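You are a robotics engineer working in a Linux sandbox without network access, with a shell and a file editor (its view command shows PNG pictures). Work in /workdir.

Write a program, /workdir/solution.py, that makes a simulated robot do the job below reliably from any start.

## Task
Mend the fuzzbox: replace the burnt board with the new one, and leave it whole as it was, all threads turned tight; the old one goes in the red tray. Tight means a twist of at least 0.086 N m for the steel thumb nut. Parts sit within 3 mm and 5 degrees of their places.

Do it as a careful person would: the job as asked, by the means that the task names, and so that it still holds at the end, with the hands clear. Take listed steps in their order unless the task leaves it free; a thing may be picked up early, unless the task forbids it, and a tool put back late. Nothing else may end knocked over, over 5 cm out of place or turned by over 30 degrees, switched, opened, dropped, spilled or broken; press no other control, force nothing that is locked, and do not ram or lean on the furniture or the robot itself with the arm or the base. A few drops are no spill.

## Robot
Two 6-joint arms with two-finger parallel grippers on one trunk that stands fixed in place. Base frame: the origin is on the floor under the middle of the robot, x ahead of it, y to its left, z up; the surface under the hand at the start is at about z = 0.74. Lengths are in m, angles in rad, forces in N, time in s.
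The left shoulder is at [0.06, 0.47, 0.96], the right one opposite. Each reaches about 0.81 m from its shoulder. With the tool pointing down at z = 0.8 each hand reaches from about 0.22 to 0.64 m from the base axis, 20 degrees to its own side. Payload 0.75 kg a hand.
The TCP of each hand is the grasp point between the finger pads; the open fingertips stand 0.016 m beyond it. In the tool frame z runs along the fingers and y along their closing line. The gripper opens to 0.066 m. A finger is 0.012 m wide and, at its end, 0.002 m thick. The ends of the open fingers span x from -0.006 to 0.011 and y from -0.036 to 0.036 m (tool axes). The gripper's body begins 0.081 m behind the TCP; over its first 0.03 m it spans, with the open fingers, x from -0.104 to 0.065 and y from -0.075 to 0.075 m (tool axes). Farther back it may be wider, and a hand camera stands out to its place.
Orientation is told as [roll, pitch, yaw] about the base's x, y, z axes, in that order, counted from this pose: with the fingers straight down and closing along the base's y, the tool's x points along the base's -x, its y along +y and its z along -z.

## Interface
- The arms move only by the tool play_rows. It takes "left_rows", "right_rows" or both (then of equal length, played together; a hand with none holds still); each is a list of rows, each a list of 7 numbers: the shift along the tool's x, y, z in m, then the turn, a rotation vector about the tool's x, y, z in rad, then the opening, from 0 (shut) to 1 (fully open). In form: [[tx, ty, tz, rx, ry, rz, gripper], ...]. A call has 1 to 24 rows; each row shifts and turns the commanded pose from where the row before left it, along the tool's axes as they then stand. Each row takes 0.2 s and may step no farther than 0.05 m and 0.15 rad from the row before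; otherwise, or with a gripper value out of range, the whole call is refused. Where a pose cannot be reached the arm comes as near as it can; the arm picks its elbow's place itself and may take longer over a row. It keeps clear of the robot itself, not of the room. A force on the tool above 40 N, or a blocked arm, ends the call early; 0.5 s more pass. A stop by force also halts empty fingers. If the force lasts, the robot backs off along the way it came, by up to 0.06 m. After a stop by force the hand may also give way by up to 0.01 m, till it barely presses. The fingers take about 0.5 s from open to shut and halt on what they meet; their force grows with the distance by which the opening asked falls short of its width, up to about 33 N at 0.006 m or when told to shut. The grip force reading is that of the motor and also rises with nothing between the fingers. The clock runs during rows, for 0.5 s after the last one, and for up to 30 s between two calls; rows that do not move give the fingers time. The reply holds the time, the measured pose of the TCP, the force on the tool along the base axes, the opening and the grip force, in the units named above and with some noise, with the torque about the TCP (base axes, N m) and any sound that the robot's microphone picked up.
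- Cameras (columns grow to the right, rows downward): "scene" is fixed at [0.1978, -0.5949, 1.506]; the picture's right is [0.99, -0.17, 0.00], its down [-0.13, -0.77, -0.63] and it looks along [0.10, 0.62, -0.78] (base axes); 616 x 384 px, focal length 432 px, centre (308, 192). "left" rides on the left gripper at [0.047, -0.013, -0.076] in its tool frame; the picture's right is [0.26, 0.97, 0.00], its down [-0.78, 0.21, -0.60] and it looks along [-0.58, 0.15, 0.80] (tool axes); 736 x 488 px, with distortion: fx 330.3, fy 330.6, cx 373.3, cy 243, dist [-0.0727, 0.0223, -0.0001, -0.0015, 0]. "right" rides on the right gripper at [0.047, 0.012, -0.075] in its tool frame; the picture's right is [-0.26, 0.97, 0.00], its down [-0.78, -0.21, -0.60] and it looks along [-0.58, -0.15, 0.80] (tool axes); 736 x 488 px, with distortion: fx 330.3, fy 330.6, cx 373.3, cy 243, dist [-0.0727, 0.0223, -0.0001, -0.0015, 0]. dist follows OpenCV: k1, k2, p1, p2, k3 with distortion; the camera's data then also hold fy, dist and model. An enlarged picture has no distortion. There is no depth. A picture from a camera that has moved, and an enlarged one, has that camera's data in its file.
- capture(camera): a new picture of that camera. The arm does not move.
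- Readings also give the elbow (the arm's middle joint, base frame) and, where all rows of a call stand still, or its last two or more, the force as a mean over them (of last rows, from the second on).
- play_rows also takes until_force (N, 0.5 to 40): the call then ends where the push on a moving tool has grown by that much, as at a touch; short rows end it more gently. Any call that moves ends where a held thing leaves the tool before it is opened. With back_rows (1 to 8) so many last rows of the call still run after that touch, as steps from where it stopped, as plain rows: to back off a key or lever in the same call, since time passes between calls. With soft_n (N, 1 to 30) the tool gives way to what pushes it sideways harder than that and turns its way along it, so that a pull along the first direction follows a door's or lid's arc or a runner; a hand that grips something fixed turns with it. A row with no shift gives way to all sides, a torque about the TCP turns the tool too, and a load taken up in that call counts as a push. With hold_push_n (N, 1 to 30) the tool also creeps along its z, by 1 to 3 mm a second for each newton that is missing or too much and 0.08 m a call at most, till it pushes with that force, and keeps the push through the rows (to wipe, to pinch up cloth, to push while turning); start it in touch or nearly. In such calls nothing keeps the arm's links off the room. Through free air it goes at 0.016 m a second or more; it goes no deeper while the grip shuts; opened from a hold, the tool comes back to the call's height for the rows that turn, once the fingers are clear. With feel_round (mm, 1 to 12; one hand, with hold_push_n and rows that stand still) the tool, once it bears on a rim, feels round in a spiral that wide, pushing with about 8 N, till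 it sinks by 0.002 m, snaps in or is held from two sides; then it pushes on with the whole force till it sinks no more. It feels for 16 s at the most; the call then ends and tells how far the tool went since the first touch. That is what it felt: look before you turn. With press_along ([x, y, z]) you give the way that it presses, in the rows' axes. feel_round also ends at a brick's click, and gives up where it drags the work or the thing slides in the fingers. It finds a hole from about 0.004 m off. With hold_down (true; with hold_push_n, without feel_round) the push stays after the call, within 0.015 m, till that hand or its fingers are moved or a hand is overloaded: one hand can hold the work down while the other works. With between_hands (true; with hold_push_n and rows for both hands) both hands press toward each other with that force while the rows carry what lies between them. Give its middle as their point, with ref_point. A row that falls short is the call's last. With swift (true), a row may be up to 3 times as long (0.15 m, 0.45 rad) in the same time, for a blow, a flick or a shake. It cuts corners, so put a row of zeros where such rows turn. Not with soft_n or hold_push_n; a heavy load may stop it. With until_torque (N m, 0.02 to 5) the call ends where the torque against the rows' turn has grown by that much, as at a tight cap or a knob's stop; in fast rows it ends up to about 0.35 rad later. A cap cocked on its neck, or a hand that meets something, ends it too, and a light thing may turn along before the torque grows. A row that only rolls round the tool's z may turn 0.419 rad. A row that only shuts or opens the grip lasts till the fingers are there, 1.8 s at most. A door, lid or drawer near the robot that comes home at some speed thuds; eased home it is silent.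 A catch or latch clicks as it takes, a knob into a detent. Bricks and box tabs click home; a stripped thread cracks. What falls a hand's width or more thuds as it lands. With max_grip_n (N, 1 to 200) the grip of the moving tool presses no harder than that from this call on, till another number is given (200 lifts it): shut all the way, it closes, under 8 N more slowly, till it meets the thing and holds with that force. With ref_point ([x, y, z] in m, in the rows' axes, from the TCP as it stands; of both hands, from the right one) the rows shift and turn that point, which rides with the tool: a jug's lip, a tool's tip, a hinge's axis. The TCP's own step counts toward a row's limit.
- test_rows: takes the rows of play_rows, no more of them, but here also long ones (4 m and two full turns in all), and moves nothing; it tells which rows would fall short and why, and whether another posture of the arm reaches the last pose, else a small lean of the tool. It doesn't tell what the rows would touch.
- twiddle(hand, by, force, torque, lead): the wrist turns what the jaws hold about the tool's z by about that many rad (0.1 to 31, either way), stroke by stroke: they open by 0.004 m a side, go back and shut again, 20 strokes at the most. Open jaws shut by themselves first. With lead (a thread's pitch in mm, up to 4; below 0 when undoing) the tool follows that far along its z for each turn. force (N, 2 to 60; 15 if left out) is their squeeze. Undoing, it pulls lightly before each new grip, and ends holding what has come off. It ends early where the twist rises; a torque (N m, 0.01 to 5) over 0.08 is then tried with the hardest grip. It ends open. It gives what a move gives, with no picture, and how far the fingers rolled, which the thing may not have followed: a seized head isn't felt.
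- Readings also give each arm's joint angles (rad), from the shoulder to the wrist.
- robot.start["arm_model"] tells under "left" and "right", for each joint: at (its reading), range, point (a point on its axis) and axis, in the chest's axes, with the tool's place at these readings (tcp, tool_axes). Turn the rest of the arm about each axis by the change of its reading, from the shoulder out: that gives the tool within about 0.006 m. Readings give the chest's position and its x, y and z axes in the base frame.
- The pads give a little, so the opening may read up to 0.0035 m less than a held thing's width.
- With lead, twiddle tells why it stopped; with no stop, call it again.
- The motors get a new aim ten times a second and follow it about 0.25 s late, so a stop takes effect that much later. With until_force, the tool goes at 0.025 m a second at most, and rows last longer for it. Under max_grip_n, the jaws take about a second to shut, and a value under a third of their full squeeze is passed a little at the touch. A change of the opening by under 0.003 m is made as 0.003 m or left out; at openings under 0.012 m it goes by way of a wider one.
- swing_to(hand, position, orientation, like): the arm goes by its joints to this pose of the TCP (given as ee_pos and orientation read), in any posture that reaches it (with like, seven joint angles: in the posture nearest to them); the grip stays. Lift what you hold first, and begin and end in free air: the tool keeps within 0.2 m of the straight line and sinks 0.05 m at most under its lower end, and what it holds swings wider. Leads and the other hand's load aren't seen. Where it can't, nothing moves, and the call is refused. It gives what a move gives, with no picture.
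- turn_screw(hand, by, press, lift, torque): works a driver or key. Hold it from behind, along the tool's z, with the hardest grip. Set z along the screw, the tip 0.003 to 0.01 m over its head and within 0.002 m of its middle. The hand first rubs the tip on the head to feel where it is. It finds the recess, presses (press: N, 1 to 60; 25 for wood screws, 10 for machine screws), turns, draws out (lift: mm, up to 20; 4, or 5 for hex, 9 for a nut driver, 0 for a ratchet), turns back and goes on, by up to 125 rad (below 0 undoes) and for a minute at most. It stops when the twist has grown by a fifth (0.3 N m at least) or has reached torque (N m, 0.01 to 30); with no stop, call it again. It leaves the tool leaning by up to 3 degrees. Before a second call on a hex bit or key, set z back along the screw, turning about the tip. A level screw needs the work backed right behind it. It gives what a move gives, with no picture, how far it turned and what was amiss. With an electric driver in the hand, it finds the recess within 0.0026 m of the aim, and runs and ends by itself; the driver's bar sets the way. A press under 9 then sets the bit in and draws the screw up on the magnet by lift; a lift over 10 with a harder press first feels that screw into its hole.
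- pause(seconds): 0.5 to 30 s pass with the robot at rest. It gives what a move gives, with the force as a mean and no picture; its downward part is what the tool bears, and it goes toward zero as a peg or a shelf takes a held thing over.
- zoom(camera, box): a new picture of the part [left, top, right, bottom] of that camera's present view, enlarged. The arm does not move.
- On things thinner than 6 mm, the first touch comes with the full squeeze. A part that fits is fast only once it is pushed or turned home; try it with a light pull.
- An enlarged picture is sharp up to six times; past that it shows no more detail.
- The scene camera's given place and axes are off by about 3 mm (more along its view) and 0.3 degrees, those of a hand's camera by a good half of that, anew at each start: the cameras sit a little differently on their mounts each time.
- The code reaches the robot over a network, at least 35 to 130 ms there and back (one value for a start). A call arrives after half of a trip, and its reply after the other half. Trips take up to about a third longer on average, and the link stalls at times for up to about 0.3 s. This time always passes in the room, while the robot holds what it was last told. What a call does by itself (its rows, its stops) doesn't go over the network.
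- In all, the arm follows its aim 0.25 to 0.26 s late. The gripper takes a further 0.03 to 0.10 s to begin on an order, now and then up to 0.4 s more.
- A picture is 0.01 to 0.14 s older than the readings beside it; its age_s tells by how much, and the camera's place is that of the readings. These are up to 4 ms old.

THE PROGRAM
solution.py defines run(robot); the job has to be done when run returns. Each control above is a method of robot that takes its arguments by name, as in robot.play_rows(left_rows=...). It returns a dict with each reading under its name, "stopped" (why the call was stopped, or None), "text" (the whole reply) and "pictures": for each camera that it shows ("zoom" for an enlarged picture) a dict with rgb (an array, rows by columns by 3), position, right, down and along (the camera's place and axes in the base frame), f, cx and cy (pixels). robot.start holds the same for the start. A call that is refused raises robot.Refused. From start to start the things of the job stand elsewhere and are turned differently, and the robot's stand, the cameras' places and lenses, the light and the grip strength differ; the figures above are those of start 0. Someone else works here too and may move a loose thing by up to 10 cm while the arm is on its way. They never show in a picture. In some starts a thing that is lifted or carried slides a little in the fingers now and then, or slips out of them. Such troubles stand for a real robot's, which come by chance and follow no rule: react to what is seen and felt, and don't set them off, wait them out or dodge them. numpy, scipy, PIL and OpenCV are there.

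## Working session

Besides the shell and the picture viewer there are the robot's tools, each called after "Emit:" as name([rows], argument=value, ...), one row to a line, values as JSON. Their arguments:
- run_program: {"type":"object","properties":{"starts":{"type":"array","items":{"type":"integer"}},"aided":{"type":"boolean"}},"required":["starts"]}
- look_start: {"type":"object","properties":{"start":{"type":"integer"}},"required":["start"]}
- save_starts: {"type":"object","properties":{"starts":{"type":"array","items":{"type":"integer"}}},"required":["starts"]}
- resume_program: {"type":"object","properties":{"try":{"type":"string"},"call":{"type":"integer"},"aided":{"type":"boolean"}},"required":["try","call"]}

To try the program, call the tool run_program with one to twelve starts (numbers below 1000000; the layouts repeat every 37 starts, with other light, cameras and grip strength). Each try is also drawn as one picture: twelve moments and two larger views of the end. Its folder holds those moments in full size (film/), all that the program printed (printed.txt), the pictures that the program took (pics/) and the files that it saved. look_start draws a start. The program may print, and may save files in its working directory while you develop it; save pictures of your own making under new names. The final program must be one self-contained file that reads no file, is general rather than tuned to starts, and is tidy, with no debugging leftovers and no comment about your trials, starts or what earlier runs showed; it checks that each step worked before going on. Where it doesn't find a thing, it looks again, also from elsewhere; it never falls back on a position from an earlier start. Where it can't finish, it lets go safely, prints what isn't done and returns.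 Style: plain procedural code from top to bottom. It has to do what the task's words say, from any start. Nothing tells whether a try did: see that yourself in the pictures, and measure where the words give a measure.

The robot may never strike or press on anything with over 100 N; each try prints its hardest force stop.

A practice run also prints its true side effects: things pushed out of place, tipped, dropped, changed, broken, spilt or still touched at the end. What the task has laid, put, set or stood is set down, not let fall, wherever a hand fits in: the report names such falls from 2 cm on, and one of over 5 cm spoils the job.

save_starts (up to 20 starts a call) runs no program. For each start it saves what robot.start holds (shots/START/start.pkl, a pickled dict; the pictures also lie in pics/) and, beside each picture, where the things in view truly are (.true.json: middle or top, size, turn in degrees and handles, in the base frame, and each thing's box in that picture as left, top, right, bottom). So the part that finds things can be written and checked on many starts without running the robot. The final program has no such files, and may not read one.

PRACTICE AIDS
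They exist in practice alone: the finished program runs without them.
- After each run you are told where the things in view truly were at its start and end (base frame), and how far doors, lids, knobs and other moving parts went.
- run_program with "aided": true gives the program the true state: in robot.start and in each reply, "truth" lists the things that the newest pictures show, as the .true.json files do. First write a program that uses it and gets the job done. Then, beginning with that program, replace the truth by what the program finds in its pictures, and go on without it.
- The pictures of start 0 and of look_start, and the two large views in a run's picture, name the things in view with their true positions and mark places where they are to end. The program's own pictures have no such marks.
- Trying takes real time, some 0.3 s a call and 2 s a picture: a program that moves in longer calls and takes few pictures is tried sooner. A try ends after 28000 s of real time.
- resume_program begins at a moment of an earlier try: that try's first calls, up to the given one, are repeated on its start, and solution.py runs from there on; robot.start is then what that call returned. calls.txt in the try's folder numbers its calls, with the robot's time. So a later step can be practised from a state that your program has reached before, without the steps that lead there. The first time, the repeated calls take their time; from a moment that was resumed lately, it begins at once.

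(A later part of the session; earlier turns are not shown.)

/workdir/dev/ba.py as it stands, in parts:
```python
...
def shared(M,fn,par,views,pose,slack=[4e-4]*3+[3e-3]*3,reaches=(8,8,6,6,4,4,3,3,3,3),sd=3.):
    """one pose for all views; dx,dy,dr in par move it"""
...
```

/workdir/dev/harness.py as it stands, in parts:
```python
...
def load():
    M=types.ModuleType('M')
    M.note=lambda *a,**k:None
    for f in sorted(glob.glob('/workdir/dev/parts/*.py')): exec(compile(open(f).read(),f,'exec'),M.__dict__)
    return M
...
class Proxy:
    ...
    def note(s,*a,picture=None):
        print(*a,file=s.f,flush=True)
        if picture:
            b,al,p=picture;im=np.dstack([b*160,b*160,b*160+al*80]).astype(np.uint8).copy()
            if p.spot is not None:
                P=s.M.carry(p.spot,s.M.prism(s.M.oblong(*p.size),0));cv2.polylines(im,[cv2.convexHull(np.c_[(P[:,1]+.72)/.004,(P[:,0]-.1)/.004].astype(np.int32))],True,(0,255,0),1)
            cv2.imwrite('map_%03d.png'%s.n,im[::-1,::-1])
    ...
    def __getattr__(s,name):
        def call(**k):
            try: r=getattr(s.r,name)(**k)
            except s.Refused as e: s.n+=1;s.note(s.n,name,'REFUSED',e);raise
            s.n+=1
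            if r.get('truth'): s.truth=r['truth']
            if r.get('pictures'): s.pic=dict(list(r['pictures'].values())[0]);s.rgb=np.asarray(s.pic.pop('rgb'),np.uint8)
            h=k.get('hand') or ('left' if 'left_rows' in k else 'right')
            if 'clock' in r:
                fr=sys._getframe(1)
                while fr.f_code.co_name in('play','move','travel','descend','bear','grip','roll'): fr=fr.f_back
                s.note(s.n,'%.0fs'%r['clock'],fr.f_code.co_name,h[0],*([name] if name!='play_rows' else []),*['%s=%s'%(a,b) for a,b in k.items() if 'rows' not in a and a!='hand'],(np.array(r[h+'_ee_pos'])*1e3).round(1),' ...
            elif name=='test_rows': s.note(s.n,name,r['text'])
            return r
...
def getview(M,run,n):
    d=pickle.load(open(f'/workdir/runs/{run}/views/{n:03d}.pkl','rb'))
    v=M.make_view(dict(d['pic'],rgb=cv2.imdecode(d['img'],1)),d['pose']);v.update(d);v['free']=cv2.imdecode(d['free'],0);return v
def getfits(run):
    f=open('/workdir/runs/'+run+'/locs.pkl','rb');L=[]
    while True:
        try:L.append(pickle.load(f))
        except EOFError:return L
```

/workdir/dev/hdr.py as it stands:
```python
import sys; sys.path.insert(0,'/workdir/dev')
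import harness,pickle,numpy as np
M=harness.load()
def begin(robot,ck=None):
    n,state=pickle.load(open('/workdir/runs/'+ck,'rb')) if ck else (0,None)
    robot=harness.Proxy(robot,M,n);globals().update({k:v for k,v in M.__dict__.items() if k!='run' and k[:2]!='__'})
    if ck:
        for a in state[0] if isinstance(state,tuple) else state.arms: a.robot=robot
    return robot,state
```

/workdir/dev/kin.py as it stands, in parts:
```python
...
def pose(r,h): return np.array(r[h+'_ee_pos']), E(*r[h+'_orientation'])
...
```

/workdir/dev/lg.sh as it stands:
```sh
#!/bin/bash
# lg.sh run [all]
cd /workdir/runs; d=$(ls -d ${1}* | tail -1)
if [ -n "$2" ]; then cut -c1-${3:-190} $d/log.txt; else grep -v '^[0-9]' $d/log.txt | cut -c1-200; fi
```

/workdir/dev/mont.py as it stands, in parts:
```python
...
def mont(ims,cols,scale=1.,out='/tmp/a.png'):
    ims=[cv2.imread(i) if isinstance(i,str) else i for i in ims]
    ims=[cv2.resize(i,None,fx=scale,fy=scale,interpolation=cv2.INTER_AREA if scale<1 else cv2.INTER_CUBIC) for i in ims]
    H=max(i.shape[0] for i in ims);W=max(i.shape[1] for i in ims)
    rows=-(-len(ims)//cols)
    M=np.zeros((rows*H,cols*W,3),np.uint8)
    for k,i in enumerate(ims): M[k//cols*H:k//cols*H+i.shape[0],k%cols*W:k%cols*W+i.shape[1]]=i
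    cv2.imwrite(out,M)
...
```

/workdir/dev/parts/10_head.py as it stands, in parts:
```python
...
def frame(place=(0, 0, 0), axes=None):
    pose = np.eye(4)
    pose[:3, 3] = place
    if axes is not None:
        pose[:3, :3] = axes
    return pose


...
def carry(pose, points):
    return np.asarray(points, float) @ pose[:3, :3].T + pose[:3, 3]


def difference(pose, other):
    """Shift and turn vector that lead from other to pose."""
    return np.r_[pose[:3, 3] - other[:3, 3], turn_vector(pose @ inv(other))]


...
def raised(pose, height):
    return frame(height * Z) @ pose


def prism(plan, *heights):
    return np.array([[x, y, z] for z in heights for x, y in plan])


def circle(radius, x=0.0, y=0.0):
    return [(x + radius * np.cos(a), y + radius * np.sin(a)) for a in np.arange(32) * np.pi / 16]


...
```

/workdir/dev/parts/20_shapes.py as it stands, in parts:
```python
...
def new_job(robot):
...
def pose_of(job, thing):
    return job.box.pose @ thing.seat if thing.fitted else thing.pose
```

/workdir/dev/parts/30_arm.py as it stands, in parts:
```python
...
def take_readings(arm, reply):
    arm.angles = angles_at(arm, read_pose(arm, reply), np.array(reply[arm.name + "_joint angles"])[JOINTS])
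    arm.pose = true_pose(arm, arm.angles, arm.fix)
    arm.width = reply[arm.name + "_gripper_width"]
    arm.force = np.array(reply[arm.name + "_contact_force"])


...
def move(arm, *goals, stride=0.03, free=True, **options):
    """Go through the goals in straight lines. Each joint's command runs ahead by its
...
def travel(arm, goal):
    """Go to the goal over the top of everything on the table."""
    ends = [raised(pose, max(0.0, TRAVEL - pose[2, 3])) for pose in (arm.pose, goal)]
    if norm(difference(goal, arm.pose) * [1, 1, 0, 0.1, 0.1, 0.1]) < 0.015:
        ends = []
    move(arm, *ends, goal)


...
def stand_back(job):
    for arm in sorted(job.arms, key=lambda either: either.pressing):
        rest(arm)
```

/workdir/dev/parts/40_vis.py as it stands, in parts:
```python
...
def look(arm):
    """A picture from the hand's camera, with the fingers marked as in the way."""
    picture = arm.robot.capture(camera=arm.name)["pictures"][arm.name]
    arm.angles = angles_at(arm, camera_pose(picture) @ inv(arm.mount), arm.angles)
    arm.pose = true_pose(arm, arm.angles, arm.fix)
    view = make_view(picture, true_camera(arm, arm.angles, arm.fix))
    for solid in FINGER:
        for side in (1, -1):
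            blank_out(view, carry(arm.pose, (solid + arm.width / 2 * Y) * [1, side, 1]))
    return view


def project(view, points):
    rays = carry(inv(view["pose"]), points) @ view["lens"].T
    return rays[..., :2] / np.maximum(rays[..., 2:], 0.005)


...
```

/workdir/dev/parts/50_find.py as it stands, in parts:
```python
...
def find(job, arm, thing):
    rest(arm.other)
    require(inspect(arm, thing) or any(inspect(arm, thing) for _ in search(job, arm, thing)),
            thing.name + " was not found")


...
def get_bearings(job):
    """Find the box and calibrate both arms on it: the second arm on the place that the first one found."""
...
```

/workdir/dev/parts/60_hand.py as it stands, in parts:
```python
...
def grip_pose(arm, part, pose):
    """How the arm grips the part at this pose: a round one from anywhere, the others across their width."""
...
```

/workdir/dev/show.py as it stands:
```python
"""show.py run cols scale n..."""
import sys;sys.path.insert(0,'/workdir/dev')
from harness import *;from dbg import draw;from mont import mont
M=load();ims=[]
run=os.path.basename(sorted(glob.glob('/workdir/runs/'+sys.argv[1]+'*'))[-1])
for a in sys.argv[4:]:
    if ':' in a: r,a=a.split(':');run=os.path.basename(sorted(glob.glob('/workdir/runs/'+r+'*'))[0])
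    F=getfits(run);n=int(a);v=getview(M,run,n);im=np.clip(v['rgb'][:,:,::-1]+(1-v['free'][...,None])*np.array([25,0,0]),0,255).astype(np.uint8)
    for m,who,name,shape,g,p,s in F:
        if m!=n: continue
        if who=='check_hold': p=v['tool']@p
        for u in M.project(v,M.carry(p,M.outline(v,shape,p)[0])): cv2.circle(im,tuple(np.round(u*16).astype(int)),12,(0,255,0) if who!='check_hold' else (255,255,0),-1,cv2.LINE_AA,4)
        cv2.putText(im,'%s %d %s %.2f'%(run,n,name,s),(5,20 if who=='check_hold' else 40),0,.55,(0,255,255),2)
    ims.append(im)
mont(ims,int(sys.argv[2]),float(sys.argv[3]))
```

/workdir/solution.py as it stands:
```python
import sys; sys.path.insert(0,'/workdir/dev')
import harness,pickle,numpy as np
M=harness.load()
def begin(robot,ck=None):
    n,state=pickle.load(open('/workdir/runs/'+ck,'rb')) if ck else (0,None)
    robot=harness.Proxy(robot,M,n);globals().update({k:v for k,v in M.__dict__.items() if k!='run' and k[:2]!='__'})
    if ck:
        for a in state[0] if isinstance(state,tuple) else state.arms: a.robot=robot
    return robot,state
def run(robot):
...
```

View /tmp/a.png

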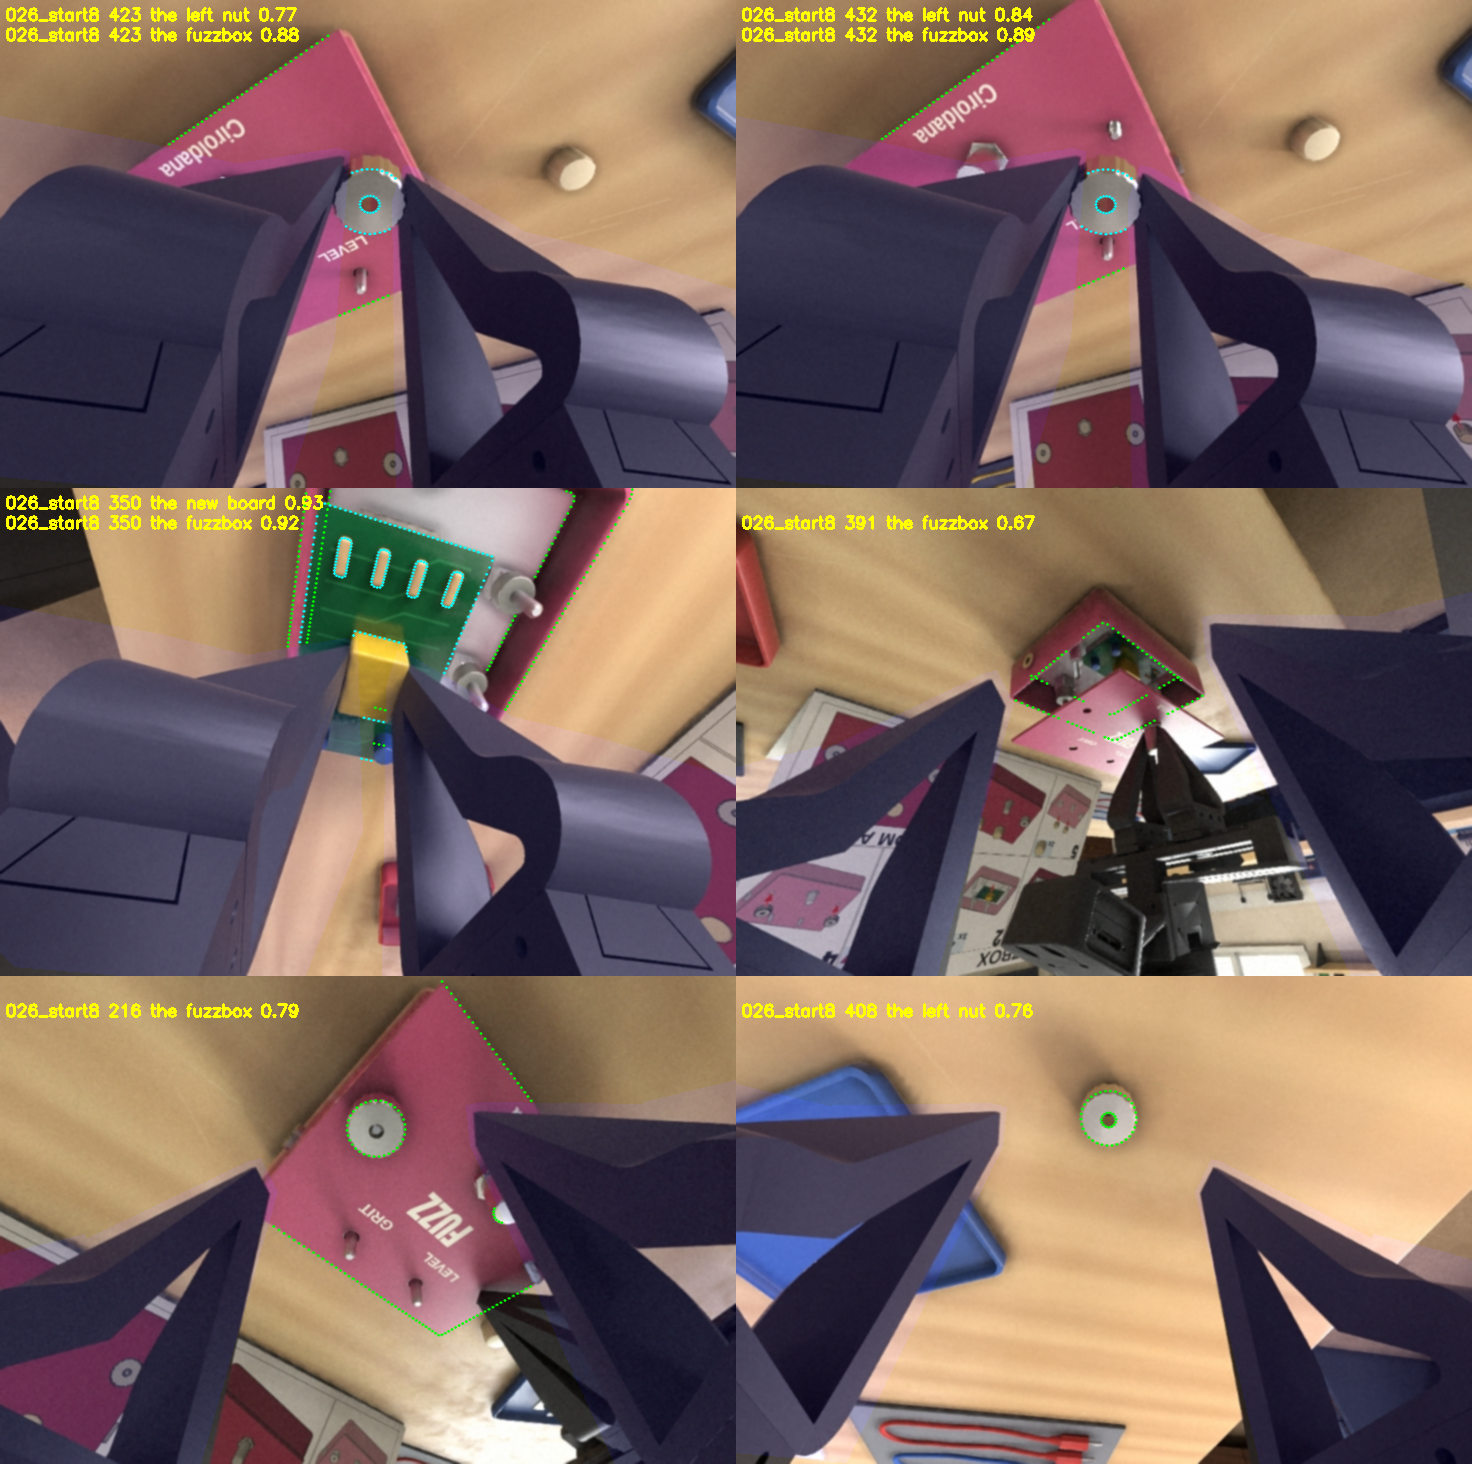

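```bash
cd /workdir; cat dev/x1.py; cat dev/ba.py; cat dev/hdr.py > solution.py; cat >> solution.py <<'E'
def run(robot):
    robot,job=begin(robot,'026_start8/ck_08.pkl')
    stand_back(job);L=[]
    for arm in job.arms:
        find(job,arm,job.box)
        for part in job.nuts+job.knobs:
            seat=job.box.pose@part.seat
            if part in job.nuts and part.seat[0,3]*arm.side>0: continue
            for dz,back in((.035,.02),(.065,0)):
                h=grip_pose(arm,part,seat)[0]
                travel(arm,raised(h@frame(-back*X),dz))
                v=look(arm);c=project(v,seat[:3,3]+.005*Z)
                r=robot.zoom(camera=arm.name,box=[int(c[0]-60),int(c[1]-40),int(c[0]+60),int(c[1]+40)]);p=r['pictures']['zoom']
                L.append((part.name,arm.name,p,v['pose'],robot.n-1,job.box.pose))
    pickle.dump(L,open('z.pkl','wb'))
E
```

```text
def zoomat(a,p,r=.02):
    v=look(a);u=project(v,p);d=norm(p-v['pose'][:3,3]);w=330*r/d
    x=(u-v['lens'][:2,2])/330;u=v['lens'][:2,2]+330*x*(1-.0727*(x@x)+.0223*(x@x)**2)
    a.robot.zoom(camera=a.name,box=[int(k) for k in (max(0,u[0]-1.5*w),max(0,u[1]-w),min(736,u[0]+1.5*w),min(488,u[1]+w))])
def hold(b,box,at=(.005,.008),dirn=(-.56,.83)):
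    g=hand_pose(carry(box,[*at,0]),yaw_of(box)+np.arctan2(dirn[1],dirn[0]),1.1)@frame([-.008,0,-TIP])
    b.opening=0
    move(b,raised(b.pose,max(0,.88-b.pose[2,3])));glide(b,raised(g,.08));note(b.angles)
    for h in(.03,.012,.004,0): move(b,raised(g,h))
    bear(b,b.angles,-31*Z)
def unhold(b):
    bear(b,b.angles,0*Z);b.lead*=0;move(b,raised(b.pose,.08),free=False);p=np.array([.3,.2*b.side,.9]);glide(b,hand_pose(p,heading(b,p)));note(b.angles)
def put(a,xy,z):
    p=np.array([*xy,z]);g=hand_pose(p,heading(a,p))
    move(a,raised(a.pose,.87-a.pose[2,3]),raised(g,.87-z))
    for h in(.02,.005): move(a,raised(g,h))
    move(a,raised(g,-.002),free=False)
    grip(a,a.width+.016);move(a,raised(g,.12),free=False)
def roll(a,by,**k):
    c=a.command
    return play(a,[c@frame(axes=turn(-by*i/2*Z)) for i in (1,2)],**k)
import numpy as np
def ba(M,fn,par,items,reaches=(8,6,4,3,3,3),sd=2.):
    """par: dict name->mm ; items: list of [view,pose]"""
    M.carry=lambda pose,p:np.asarray(p,float)[...,:3]@pose[:3,:3].T+pose[:3,3]
    names=list(par);x=np.array([par[n] for n in names],float);n=len(x)
    F=lambda x:fn(**dict(zip(names,x*1e-3)))
    for reach in reaches:
        S=F(x);D=[F(x+np.eye(n)[k]*.01) for k in range(n)]
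        SX=[(np.hstack([s[0]]+[(d[i][0]-s[0])*100 for d in D]),*s[1:]) for i,s in enumerate(S)]
        H=np.eye(n)/sd**2;g=np.zeros(n);sups=[];st={}
        for it in items:
            v=it[0];res=M.fit(v,S,it[1],it[2] if len(it)>2 else [.02]*3+[.1]*3,reaches=(reach+2,reach));it[1]=P=res[0];sups.append(res[1])
            o=M.outline(v,SX,P);pts,nor,cues=o[:3]
            if len(pts)<20: continue
            W=M.carry(P,pts);px=M.project(v,W);miss,tr=M.find_edges(v,px,nor,cues,reach)
            pull=np.stack([((M.project(v,W+1e-5*a)-px)*nor).sum(1)/1e-5 for a in np.eye(3)],1)
            A=np.hstack([pull,np.cross(W-P[:3,3],pull)]);Bm=np.einsum('nkj,nj->nk',pts[:,3:].reshape(len(pts),n,3),pull@P[:3,:3])
            w=np.sqrt(tr/(1+(miss/(reach*.3))**2)**2)
            A*=w[:,None];Bm*=w[:,None];m=miss*w
            Pj=np.linalg.solve(A.T@A+np.diag(1/np.square(it[2] if len(it)>2 else [.02]*3+[.1]*3)),A.T)
            H+=Bm.T@(Bm-A@(Pj@Bm));g+=Bm.T@(m-A@(Pj@m))
            if len(o)>3:
              for k in set(o[3]): st.setdefault(int(k),[]).extend(((abs(miss)<1.2)*tr)[o[3]==k])
        x+=np.linalg.solve(H,g)
    print(' '.join('%s=%.2f(%.2f)'%a for a in zip(names,x,np.sqrt(np.diag(np.linalg.inv(H))))),'sup',np.percentile(sups,[0,10,50,90]).round(2),{k:round(float(np.mean(v)),2) for k,v in st.items()})
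    return F(x)


def shared(M,fn,par,views,pose,slack=[4e-4]*3+[3e-3]*3,reaches=(8,8,6,6,4,4,3,3,3,3),sd=3.):
    """one pose for all views; dx,dy,dr in par move it"""
    M.carry=lambda pose,p:np.asarray(p,float)[...,:3]@pose[:3,:3].T+pose[:3,3]
    names=list(par);x=np.array([par[n] for n in names],float);n=len(x)
    def F(x):
        k=dict(zip(names,x*1e-3));T=M.level([k.pop('dx',0),k.pop('dy',0),k.pop('dz',0)],k.pop('dr',0)*10)
        return [(M.carry(T,s[0]),*s[1:]) for s in fn(**k)]
    for reach in reaches:
        S=F(x);D=[F(x+np.eye(n)[k]*.01) for k in range(n)]
        SX=[(np.hstack([s[0]]+[(d[i][0]-s[0])*100 for d in D]),*s[1:]) for i,s in enumerate(S)]
        H=np.eye(n)/sd**2;g=np.zeros(n);sups=[];Ps=[]
        for v in views:
            P,su=M.fit(v,S,pose,slack,reaches=(8,reach+2,reach));sups.append(su);Ps.append(P)
            pts,nor,cues=M.outline(v,SX,P)
            if len(pts)<15: continue
            W=M.carry(P,pts);px=M.project(v,W);miss,tr=M.find_edges(v,px,nor,cues,reach)
            pull=np.stack([((M.project(v,W+1e-5*a)-px)*nor).sum(1)/1e-5 for a in np.eye(3)],1)
            A=np.hstack([pull,np.cross(W-P[:3,3],pull)]);Bm=np.einsum('nkj,nj->nk',pts[:,3:].reshape(len(pts),n,3),pull@P[:3,:3])
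            w=np.sqrt(tr/(1+(miss/(reach*.3))**2)**2);m=(miss+A@M.difference(P,pose))*w
            A*=w[:,None];Bm*=w[:,None]
            Pj=np.linalg.solve(A.T@A+np.diag(1/np.square(slack)),A.T)
            H+=Bm.T@(Bm-A@(Pj@Bm));g+=Bm.T@(m-A@(Pj@m))
        x+=np.linalg.solve(H,g)
    print(' '.join('%s=%.2f(%.2f)'%a for a in zip(names,x,np.sqrt(np.diag(np.linalg.inv(H))))),'sup',np.round(sups,2),'rms',(np.sqrt(np.mean([M.difference(P,pose)**2 for P in Ps],0))*1e3).round(2))
    return F(x),Ps
```

Emit:
resume_program(try="026_start8", call=400, aided=true)

```text
start 8: the program crashed; ended at 777 s after 69 calls; force stops 0; side effects: none; picture: runs/027_start8/film.png
truly, at the start (base frame, m): fuzzbox case middle [0.41, 0.042, 0.769], turned -94.0 degrees; fuzzbox cover middle [0.41, 0.042, 0.793], turned -94.0 degrees; new board middle [0.49, 0.33, 0.756], turned -61.0 degrees; steel thumb nut middle [0.4, 0.1, 0.789], turned -94.0 degrees; steel thumb nut middle [0.391, -0.014, 0.789], turned -94.0 degrees; cream pedal knob middle [0.449, 0.063, 0.793], turned -94.0 degrees; cream pedal knob middle [0.446, 0.015, 0.793], turned -94.0 degrees; red tray top [0.503, -0.265, 0.744], turned -81.0 degrees; blue spares tray middle [0.49, 0.33, 0.746], turned -61.0 degrees; red tray middle [0.503, -0.265, 0.752], turned -81.0 degrees; fuzzbox leaflet middle [0.721, 0.031, 0.873], turned -99.0 degrees
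truly, at the end (base frame, m): fuzzbox case middle [0.519, -0.28, 0.794], turned -171.0 degrees; fuzzbox cover middle [0.308, 0.169, 0.753], turned -112.0 degrees; new board middle [0.49, 0.33, 0.756], turned -61.0 degrees; steel thumb nut middle [0.411, 0.454, 0.746], turned 19.0 degrees; cream pedal knob middle [0.475, 0.182, 0.748], turned -83.0 degrees; cream pedal knob middle [0.35, 0.406, 0.748], turned -56.0 degrees; burnt board middle [0.516, -0.261, 0.784], turned -171.0 degrees; red tray top [0.519, -0.261, 0.744], turned -80.0 degrees; blue spares tray middle [0.49, 0.33, 0.746], turned -61.0 degrees
Traceback (most recent call last):
  File "solution.py", line 14, in run
    find(job,arm,job.box)
    ~~~~^^^^^^^^^^^^^^^^^
  File "/workdir/dev/parts/50_find.py", line 70, in find
    require(inspect(arm, thing) or any(inspect(arm, thing) for _ in search(job, arm, thing)),
    ~~~~~~~^^^^^^^^^^^^^^^^^^^^^^^^^^^^^^^^^^^^^^^^^^^^^^^^^^^^^^^^^^^^^^^^^^^^^^^^^^^^^^^^^^
  File "/workdir/dev/parts/10_head.py", line 95, in require
    raise RuntimeError(trouble)
RuntimeError: the fuzzbox was not found
```

```bash
cd /workdir; ls runs/*/pics/*zoom*.png | wc -l; ls runs/0[12]*/pics/*zoom*.png | grep -v 027 | head -50 | tr '\n' ' '; cat > /tmp/v1.py <<'E'
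import sys;sys.path.insert(0,'/workdir/dev')
from harness import *;from mont import mont
M=load();ims=[]
for n,who,name,shape,g,p,s in getfits('026_start8'):
    if name=='the fuzzbox' and n in(216,282,284,404,350):
        v=getview(M,'026_start8',n);d=pickle.load(open(f'runs/026_start8/views/{n:03d}.pkl','rb'))
        raw=cv2.undistort(cv2.imdecode(d['img'],1),v['lens'],np.array(d['pic']['dist']))
        for at in M.STUDS+M.SHAFTS:
            c=M.project(v,M.carry(p,[*at,.006]));im=cv2.getRectSubPix(raw,(50,50),tuple(c))[:,:,::-1]
            im=cv2.resize(im,None,fx=4,fy=4,interpolation=cv2.INTER_CUBIC)
            for z in(0,.0135): cv2.circle(im,tuple(((M.project(v,M.carry(p,[*at,z]))-c+25)*4).astype(int)),2,(0,255,0),-1)
            ims.append(im)
mont(ims,8)
E
python3 /tmp/v1.py
```

```text
41
runs/011_start8/pics/060_zoom.png runs/011_start8/pics/070_zoom.png runs/012_start8/pics/063_zoom.png runs/012_start8/pics/072_zoom.png runs/016_start8/pics/189_zoom.png runs/016_start8/pics/199_zoom.png runs/016_start8/pics/202_zoom.png runs/016_start8/pics/205_zoom.png runs/020_start8/pics/362_zoom.png runs/020_start8/pics/365_zoom.png runs/020_start8/pics/368_zoom.png runs/021_start8/pics/363_zoom.png runs/021_start8/pics/368_zoom.png runs/021_start8/pics/377_zoom.png runs/021_start8/pics/382_zoom.png runs/022_start8/pics/364_zoom.png runs/022_start8/pics/369_zoom.png runs/022_start8/pics/403_zoom.png runs/022_start8/pics/408_zoom.png runs/022_start8/pics/418_zoom.png runs/022_start8/pics/423_zoom.png runs/023_start8/pics/375_zoom.png runs/023_start8/pics/408_zoom.png runs/023_start8/pics/413_zoom.png runs/023_start8/pics/423_zoom.png runs/023_start8/pics/428_zoom.png runs/023_start8/pics/438_zoom.png runs/023_start8/pics/443_zoom.png 
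```

View /tmp/a.png

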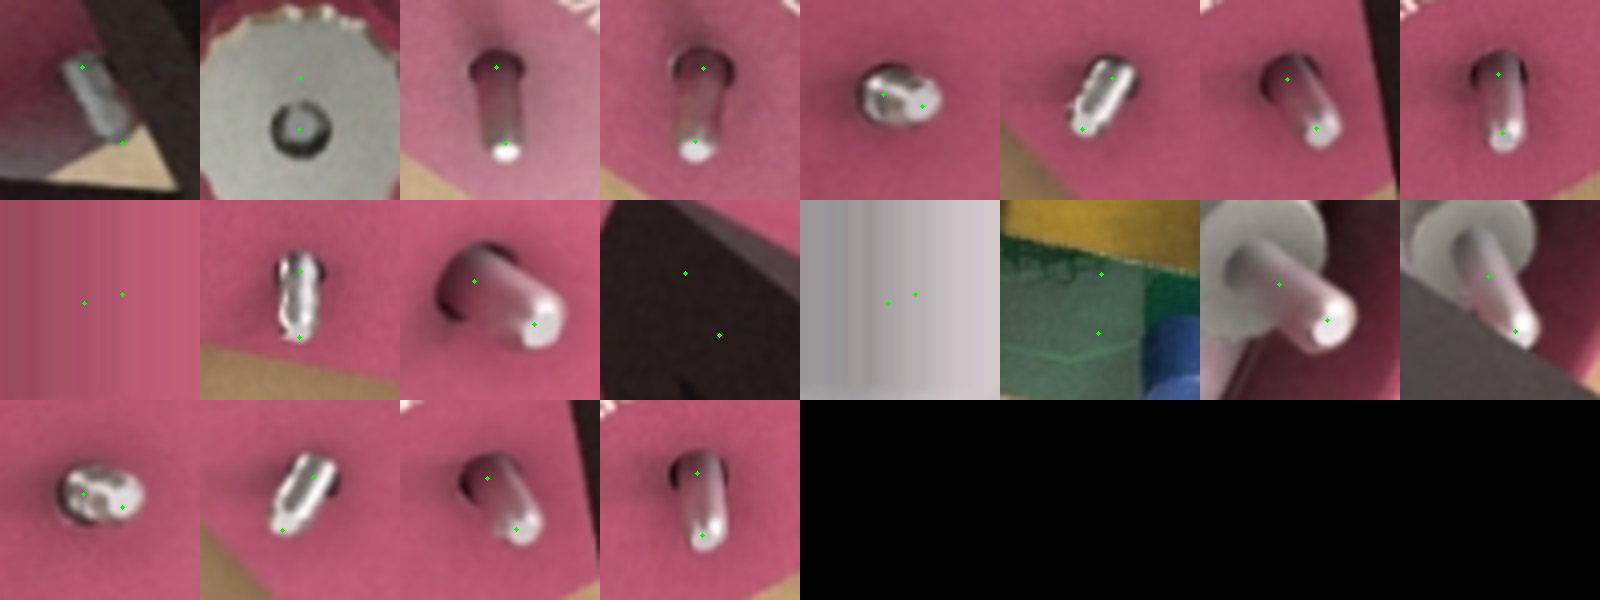

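```bash
cd /workdir; grep -h heard runs/02[56]*/log.txt | cut -c1-200; dev/lg.sh 026 all 150 | sed -n '/^36[0-9] /,/CHECKPOINT 07/p' | head -30; cat > /tmp/v2.py <<'E'
import sys;sys.path.insert(0,'/workdir/dev')
from harness import *;from mont import mont;import ba
M=load()
F=[(getview(M,'026_start8',n),p) for n,who,name,shape,g,p,s in getfits('026_start8') if name=='the fuzzbox' and n in(207,216,282,284)]+[(getview(M,'025_start8',n),p) for n,who,name,shape,g,p,s in getfits('025_start8') if name=='the fuzzbox' and n in(132,141)]
V=[]
for v,p in F: v['pose']=M.inv(p)@v['pose'];V.append(v)
ba.shared(M,lambda r,h,x,y:[(M.prism(M.circle(r,s*x,y),h),'green') for s in(1,-1)],dict(r=2.3,h=15,x=24,y=38,dx=0),V,np.eye(4),slack=[1e-4]*6,reaches=(3,3,3,3))
ba.shared(M,lambda r,r2,h,x,y:[(np.vstack([M.prism(M.circle(r,s*x,y),h),M.prism(M.circle(r2,s*x,y),0,.01)]),'green') for s in(1,-1)],dict(r=2.,r2=2.5,h=13.5,x=57,y=-14,dx=0),V[2:4],np.eye(4),slack=[1e-4]*6,reaches=(3,3,3,3))
E
python3 /tmp/v2.py
```

```text
72 119s unplug l [450.2  57.6 805.5] F [-5  6 -6] Tz 0.04 w 18.3/34 heard: pop
112 189s unplug l [445.3  10.1 806.7] F [-4  6 -7] Tz -0.03 w 18.3/32 heard: pop
320 571s unplug r [390.2  41.6 779. ] F [ 0 -2 -8] Tz -0.06 w 14.7/33 heard: pop
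369 650s push_home l [386.9  36.9 773.3] F [ 2 -5 22] Tz 0.02 w 14.7/33 heard: snap
360 638s lower_in l [388.6  38.6 803.7] F [ 2 -2  3] Tz -0.07 w 14.7/33
361 640s lower_in l [386.6  40.2 792. ] F [-2  2  2] Tz 0.03 w 14.7/33
362 641s lower_in l [386.9  39.2 788.4] F [0 0 3] Tz 0.05 w 14.7/33
363 642s lower_in l [386.5  38.7 784.6] F [ 1 -1  3] Tz 0.01 w 14.7/32
aim the new board [ 0.4 -0.5 11.3 -0.2 -2.6 -0.8]
364 644s lower_in l [386.6  38.6 780.9] F [ 4 -5  8] Tz -0.02 w 14.7/32
   over seat 7.6 [ 0.5 -0.7  7.6 -1.5 -2.3 -0.6]
365 646s lower_in l [386.7  37.2 774.6] F [ 2 -3  5] Tz 0.07 w 14.7/33
   over seat 1.2 [ 0.7 -2.1  1.3 -7.8 -5.5 -3.3]
366 647s push_home l [386.8  37.2 774.5] F [ 4 -3 10] Tz -0.06 w 14.7/34
   push 12 1.1
367 648s push_home l [386.8  37.1 774.4] F [ 3 -5 14] Tz 0.03 w 14.7/33
   push 16 1.0
368 649s push_home l [386.8  37.2 774.3] F [-1  0 17] Tz 0.06 w 14.7/33
   push 20 0.9
369 650s push_home l [386.9  36.9 773.3] F [ 2 -5 22] Tz 0.02 w 14.7/33 heard: snap
   push 24 -0.1
370 651s push_home l [386.9  36.9 773.2] F [ 3 -4 24] Tz 0.01 w 14.7/33
   push 28 -0.2
371 652s push_home l [387.   36.8 773.2] F [  8 -11  29] Tz 0.06 w 14.7/33
   push 32 -0.2
372 655s let_go l [386.3  37.3 773.8] F [-7 10 -2] Tz 0.01 w 14.7/34
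373 656s let_go l [387.   36.5 773.7] F [ 3 -3 -1] Tz 0.01 w 28.8/0
374 658s withdraw l [386.2  36.7 806.6] F [ 0  0 -5] Tz 0.01 w 28.8/0
CHECKPOINT 07 374
r=1.75(0.07) h=14.68(0.23) x=24.03(0.10) y=38.15(0.18) dx=-0.23(0.11) sup [0.6  0.65 0.68 0.58 0.68 0.57] rms [0.01 0.01 0.01 0.   0.   0.  ]
r=1.88(0.54) r2=2.27(0.11) h=11.80(1.14) x=57.17(0.23) y=-14.27(0.17) dx=-0.24(0.20) sup [0.68 0.73] rms [0.01 0.02 0.   0.   0.   0.  ]
```

```bash
cd /workdir; cat dev/hdr.py > solution.py; cat >> solution.py <<'E'
def run(robot):
    robot,job=begin(robot,'024_start8/ck_00.pkl')
    for arm in job.arms:
        stand_back(job)
        find(job,arm,job.box);B=job.box.pose
        for part in (job.cover,job.knobs[arm.side<0]):
            h=grip_pose(arm,part,pose_of(job,part))[0]
            travel(arm,raised(h,.08))
            for k,dz in enumerate((.08,.04,.04,.02,.006,.02,.04)):
                if k==2: take_readings(arm,robot.pause(seconds=1))
                elif k: move(arm,raised(h,dz),stride=.03 if k<2 else .004)
                v=look(arm);p,s=fit(v,job.box.shape,B,[.01]*3+[.05]*3)
                q=carry(inv(h),carry(p@part.seat,part.pinch))-carry(inv(h),carry(B@part.seat,part.pinch))
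                note('>>',arm.name,part.name,dz,round(s,2),(q*1e3).round(2),(h[:3,:3].T@difference(p,B)[3:]*1e3).round(1),robot.pic.get('age_s'))
E
```

```text
(no output)
```

Emit:
resume_program(try="024_start8", call=45, aided=true)

```text
start 8: the program ran to its end; ended at 138 s after 62 calls; force stops 0; side effects: none; picture: runs/028_start8/film.png
truly, at the start (base frame, m): fuzzbox case middle [0.41, 0.042, 0.769], turned -94.0 degrees; fuzzbox cover middle [0.41, 0.042, 0.793], turned -94.0 degrees; new board middle [0.49, 0.33, 0.756], turned -61.0 degrees; steel thumb nut middle [0.4, 0.1, 0.789], turned -94.0 degrees; steel thumb nut middle [0.391, -0.014, 0.789], turned -94.0 degrees; cream pedal knob middle [0.449, 0.063, 0.793], turned -94.0 degrees; cream pedal knob middle [0.446, 0.015, 0.793], turned -94.0 degrees; red tray top [0.503, -0.265, 0.744], turned -81.0 degrees; blue spares tray middle [0.49, 0.33, 0.746], turned -61.0 degrees; red tray middle [0.503, -0.265, 0.752], turned -81.0 degrees; fuzzbox leaflet middle [0.721, 0.031, 0.873], turned -99.0 degrees
truly, at the end (base frame, m): fuzzbox case middle [0.41, 0.042, 0.769], turned -94.0 degrees; fuzzbox cover middle [0.41, 0.042, 0.793], turned -94.0 degrees; new board middle [0.49, 0.33, 0.756], turned -61.0 degrees; steel thumb nut middle [0.4, 0.1, 0.789], turned -94.0 degrees; steel thumb nut middle [0.391, -0.014, 0.789], turned -94.0 degrees; cream pedal knob middle [0.449, 0.063, 0.793], turned -94.0 degrees; cream pedal knob middle [0.446, 0.015, 0.793], turned -94.0 degrees; fuzzbox leaflet middle [0.721, 0.031, 0.873], turned -99.0 degrees; blue spares tray middle [0.49, 0.33, 0.746], turned -61.0 degrees; red tray middle [0.503, -0.265, 0.752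], turned -81.0 degrees; yellow patch lead middle [0.741, -0.31, 0.748]
```

```bash
cd /workdir; dev/lg.sh 028 | grep '>>'
```

```text
>> left the cover 0.08 0.89 [ 0.33 -0.12 -0.13] [-4.4  1.5 -2.2] 0.124
>> left the cover 0.04 0.88 [-0.07  0.16  0.17] [-4.4  1.6 -2.5] 0.134
>> left the cover 0.04 0.86 [-0.13 -0.02  0.15] [-4.4  1.4 -2.6] 0.122
>> left the cover 0.02 0.85 [-0.54  0.14  0.34] [-5.   1.4 -2.5] 0.12
>> left the cover 0.006 0.8 [-0.28  0.06  0.58] [-4.7  1.8 -2.6] 0.12
>> left the cover 0.02 0.83 [-0.21  0.08 -0.03] [-5.3  1.8 -2.1] 0.117
>> left the cover 0.04 0.87 [-0.18  0.17 -0.16] [-5.   0.7 -1.7] 0.106
>> left the left knob 0.08 0.87 [ 0.01 -0.04 -0.22] [-2.6  2.2 -2.2] 0.12
>> left the left knob 0.04 0.86 [-0.7  -0.33  0.56] [4.4 0.3 1.9] 0.13
>> left the left knob 0.04 0.88 [-0.82  0.02  0.21] [ 3.6 -0.2  1.7] 0.121
>> left the left knob 0.02 0.93 [-1.09 -0.37  0.13] [ 1.1 -0.2  0.8] 0.11
>> left the left knob 0.006 0.94 [-1.12 -0.11  0.07] [-2.9  1.5 -0.5] 0.12
>> left the left knob 0.02 0.92 [-0.43 -0.55 -0.05] [-2.9  3.7 -1.6] 0.13
>> left the left knob 0.04 0.91 [-0.75 -0.4  -0.66] [1.1 1.6 0.3] 0.109
>> right the cover 0.08 0.91 [ 0.69 -0.21  0.27] [-0.5  0.2 -1.3] 0.139
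>> right the cover 0.04 0.84 [1.41 0.18 1.58] [-1.9  1.1 -2.1] 0.126
>> right the cover 0.04 0.83 [ 0.22 -0.15  0.2 ] [-0.9 -0.9 -2.6] 0.124
>> right the cover 0.02 0.78 [0.13 0.12 0.24] [ 0.9 -2.5 -3.6] 0.122
>> right the cover 0.006 0.7 [0.17 0.3  0.53] [ 1.2 -3.  -2.9] 0.118
>> right the cover 0.02 0.75 [0.05 0.09 0.06] [ 1.  -1.5 -3.1] 0.139
>> right the cover 0.04 0.83 [-2.   -1.24 -2.89] [ 4.5 -9.2 -3.5] 0.138
>> right the right knob 0.08 0.86 [ 0.56 -0.81  0.97] [-4.1 -2.3 -2.2] 0.135
>> right the right knob 0.04 0.94 [ 0.48 -0.07  0.55] [-0.8  1.1 -0.9] 0.122
>> right the right knob 0.04 0.94 [ 0.44 -0.01  0.48] [-0.4  0.6 -0.9] 0.107
>> right the right knob 0.02 0.9 [ 0.45 -0.18  0.39] [-6.9 -0.5 -3.5] 0.128
>> right the right knob 0.006 0.74 [ 1.17 -0.06  1.3 ] [-6.2 -0.5 -3.8] 0.135
>> right the right knob 0.02 0.8 [ 0.54 -0.3   0.15] [-6.6  0.  -3.2] 0.121
>> right the right knob 0.04 0.93 [ 0.51 -0.26  0.15] [-0.9  1.  -0.9] 0.125
```

```bash
cd /workdir; dev/lg.sh 028 all 120 | grep -B2 '>> right the cover'; cat > /tmp/v2.py <<'E'
import sys;sys.path.insert(0,'/workdir/dev')
from harness import *
for f in sorted(glob.glob('runs/028_start8/views/*'))[16:23]:
    d=pickle.load(open(f,'rb'));print(d['n'],d['tool'][:3,3]*1e3)
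E
python3 /tmp/v2.py; python3 dev/show.py 028 2 1 83 85 87 93
```

```text
80 115s run r [381.5  43.1 884.7] F [-2 -1 -4] Tz -0.09 w 66.0/0
  fit 81 run sup 0.91 d [ 0.2 -0.6 -0.4 -0.   0.   0.1]
>> right the cover 0.08 0.91 [ 0.69 -0.21  0.27] [-0.5  0.2 -1.3] 0.139
82 117s run r [381.8  43.  847.6] F [2 2 2] Tz -0.07 w 66.0/0
  fit 83 run sup 0.84 d [-0.3 -0.9 -1.9 -0.1  0.1  0.1]
>> right the cover 0.04 0.84 [1.41 0.18 1.58] [-1.9  1.1 -2.1] 0.126
84 118s run r pause seconds=1 [381.4  42.4 846.2] F [0 0 3] Tz -0.11 w 66.0/0
  fit 85 run sup 0.83 d [ 0.1 -0.1 -0.3  0.1  0.   0.2]
>> right the cover 0.04 0.83 [ 0.22 -0.15  0.2 ] [-0.9 -0.9 -2.6] 0.124
86 120s run r [381.5  42.7 828.7] F [1 2 3] Tz -0.08 w 66.0/0
  fit 87 run sup 0.78 d [-0.1  0.1 -0.2  0.1 -0.1  0.2]
>> right the cover 0.02 0.78 [0.13 0.12 0.24] [ 0.9 -2.5 -3.6] 0.122
88 122s run r [381.4  42.6 814.2] F [2 2 2] Tz -0.09 w 66.0/0
  fit 89 run sup 0.70 d [-0.3  0.1 -0.5  0.2 -0.1  0.1]
>> right the cover 0.006 0.7 [0.17 0.3  0.53] [ 1.2 -3.  -2.9] 0.118
90 123s run r [379.1  41.5 823.3] F [ 1  0 -5] Tz 0.05 w 66.0/0
  fit 91 run sup 0.75 d [-0.1  0.1 -0.   0.1 -0.1  0.2]
>> right the cover 0.02 0.75 [0.05 0.09 0.06] [ 1.  -1.5 -3.1] 0.139
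92 125s run r [381.2  44.5 851.1] F [10 14 -2] Tz -0.02 w 66.0/0
  fit 93 run sup 0.83 d [ 1.4  1.3  3.5  0.5 -0.3  0.1]
>> right the cover 0.04 0.83 [-2.   -1.24 -2.89] [ 4.5 -9.2 -3.5] 0.138
81 [375.1199  42.0356 882.5868]
83 [375.2939  42.1915 845.0068]
85 [374.8925  41.8019 843.995 ]
87 [374.8518  42.1014 826.9011]
89 [374.6638  42.0572 812.1282]
91 [372.4114  40.599  821.436 ]
93 [375.2221  43.9869 849.862 ]
```

View /tmp/a.png

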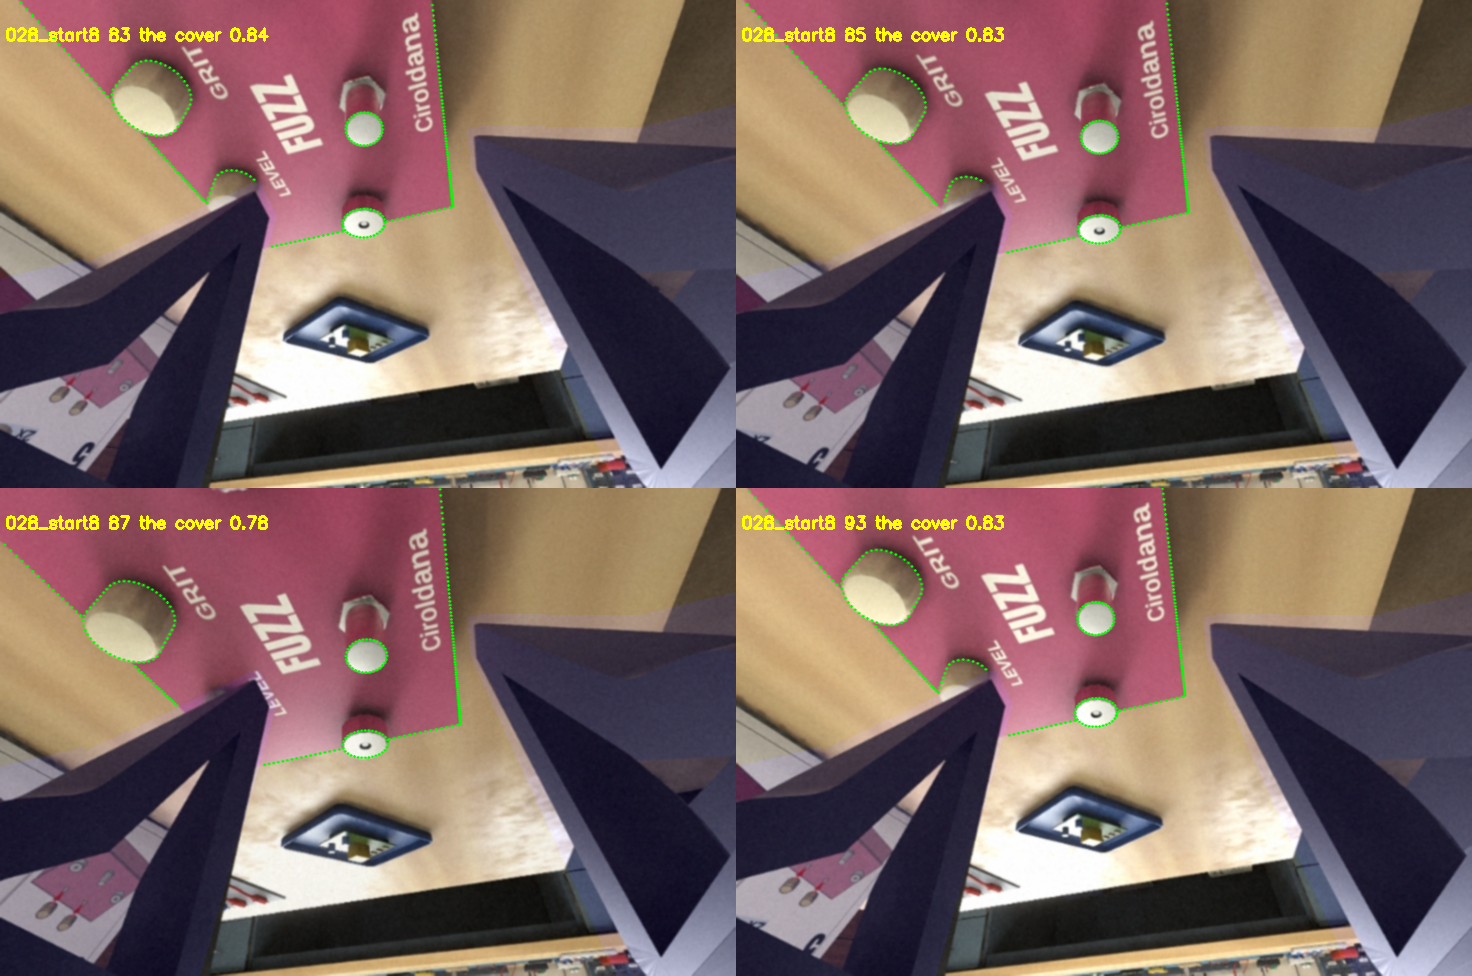

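```bash
cd /workdir; python3 - <<'E'
p='dev/parts/40_vis.py';s=open(p).read()
s=s.replace('''    """A picture from the hand's camera, with the fingers marked as in the way."""
''','''    """A picture from the hand's camera once the arm has settled, with the fingers marked as in the way."""
    take_readings(arm, arm.robot.pause(seconds=0.5))
''')
open(p,'w').write(s)
p='dev/harness.py';s=open(p).read()
s=s.replace("""h=k.get('hand') or ('left' if 'left_rows' in k else 'right')""","""h=getattr(sys._getframe(1).f_locals.get('arm'),'name','left')""")
open(p,'w').write(s)
s=open('solution.py').read()
s=s.replace("robot,job=begin(robot,'024_start8/ck_00.pkl')","robot,job=begin(robot);job=new_job(robot);get_bearings(job)").replace("(.08,.04,.04,.02","(.08,.04,.02").replace("if k==2: take_readings(arm,robot.pause(seconds=1))\n                elif k","if k")
open('solution.py','w').write(s)
E
```

```text
(no output)
```

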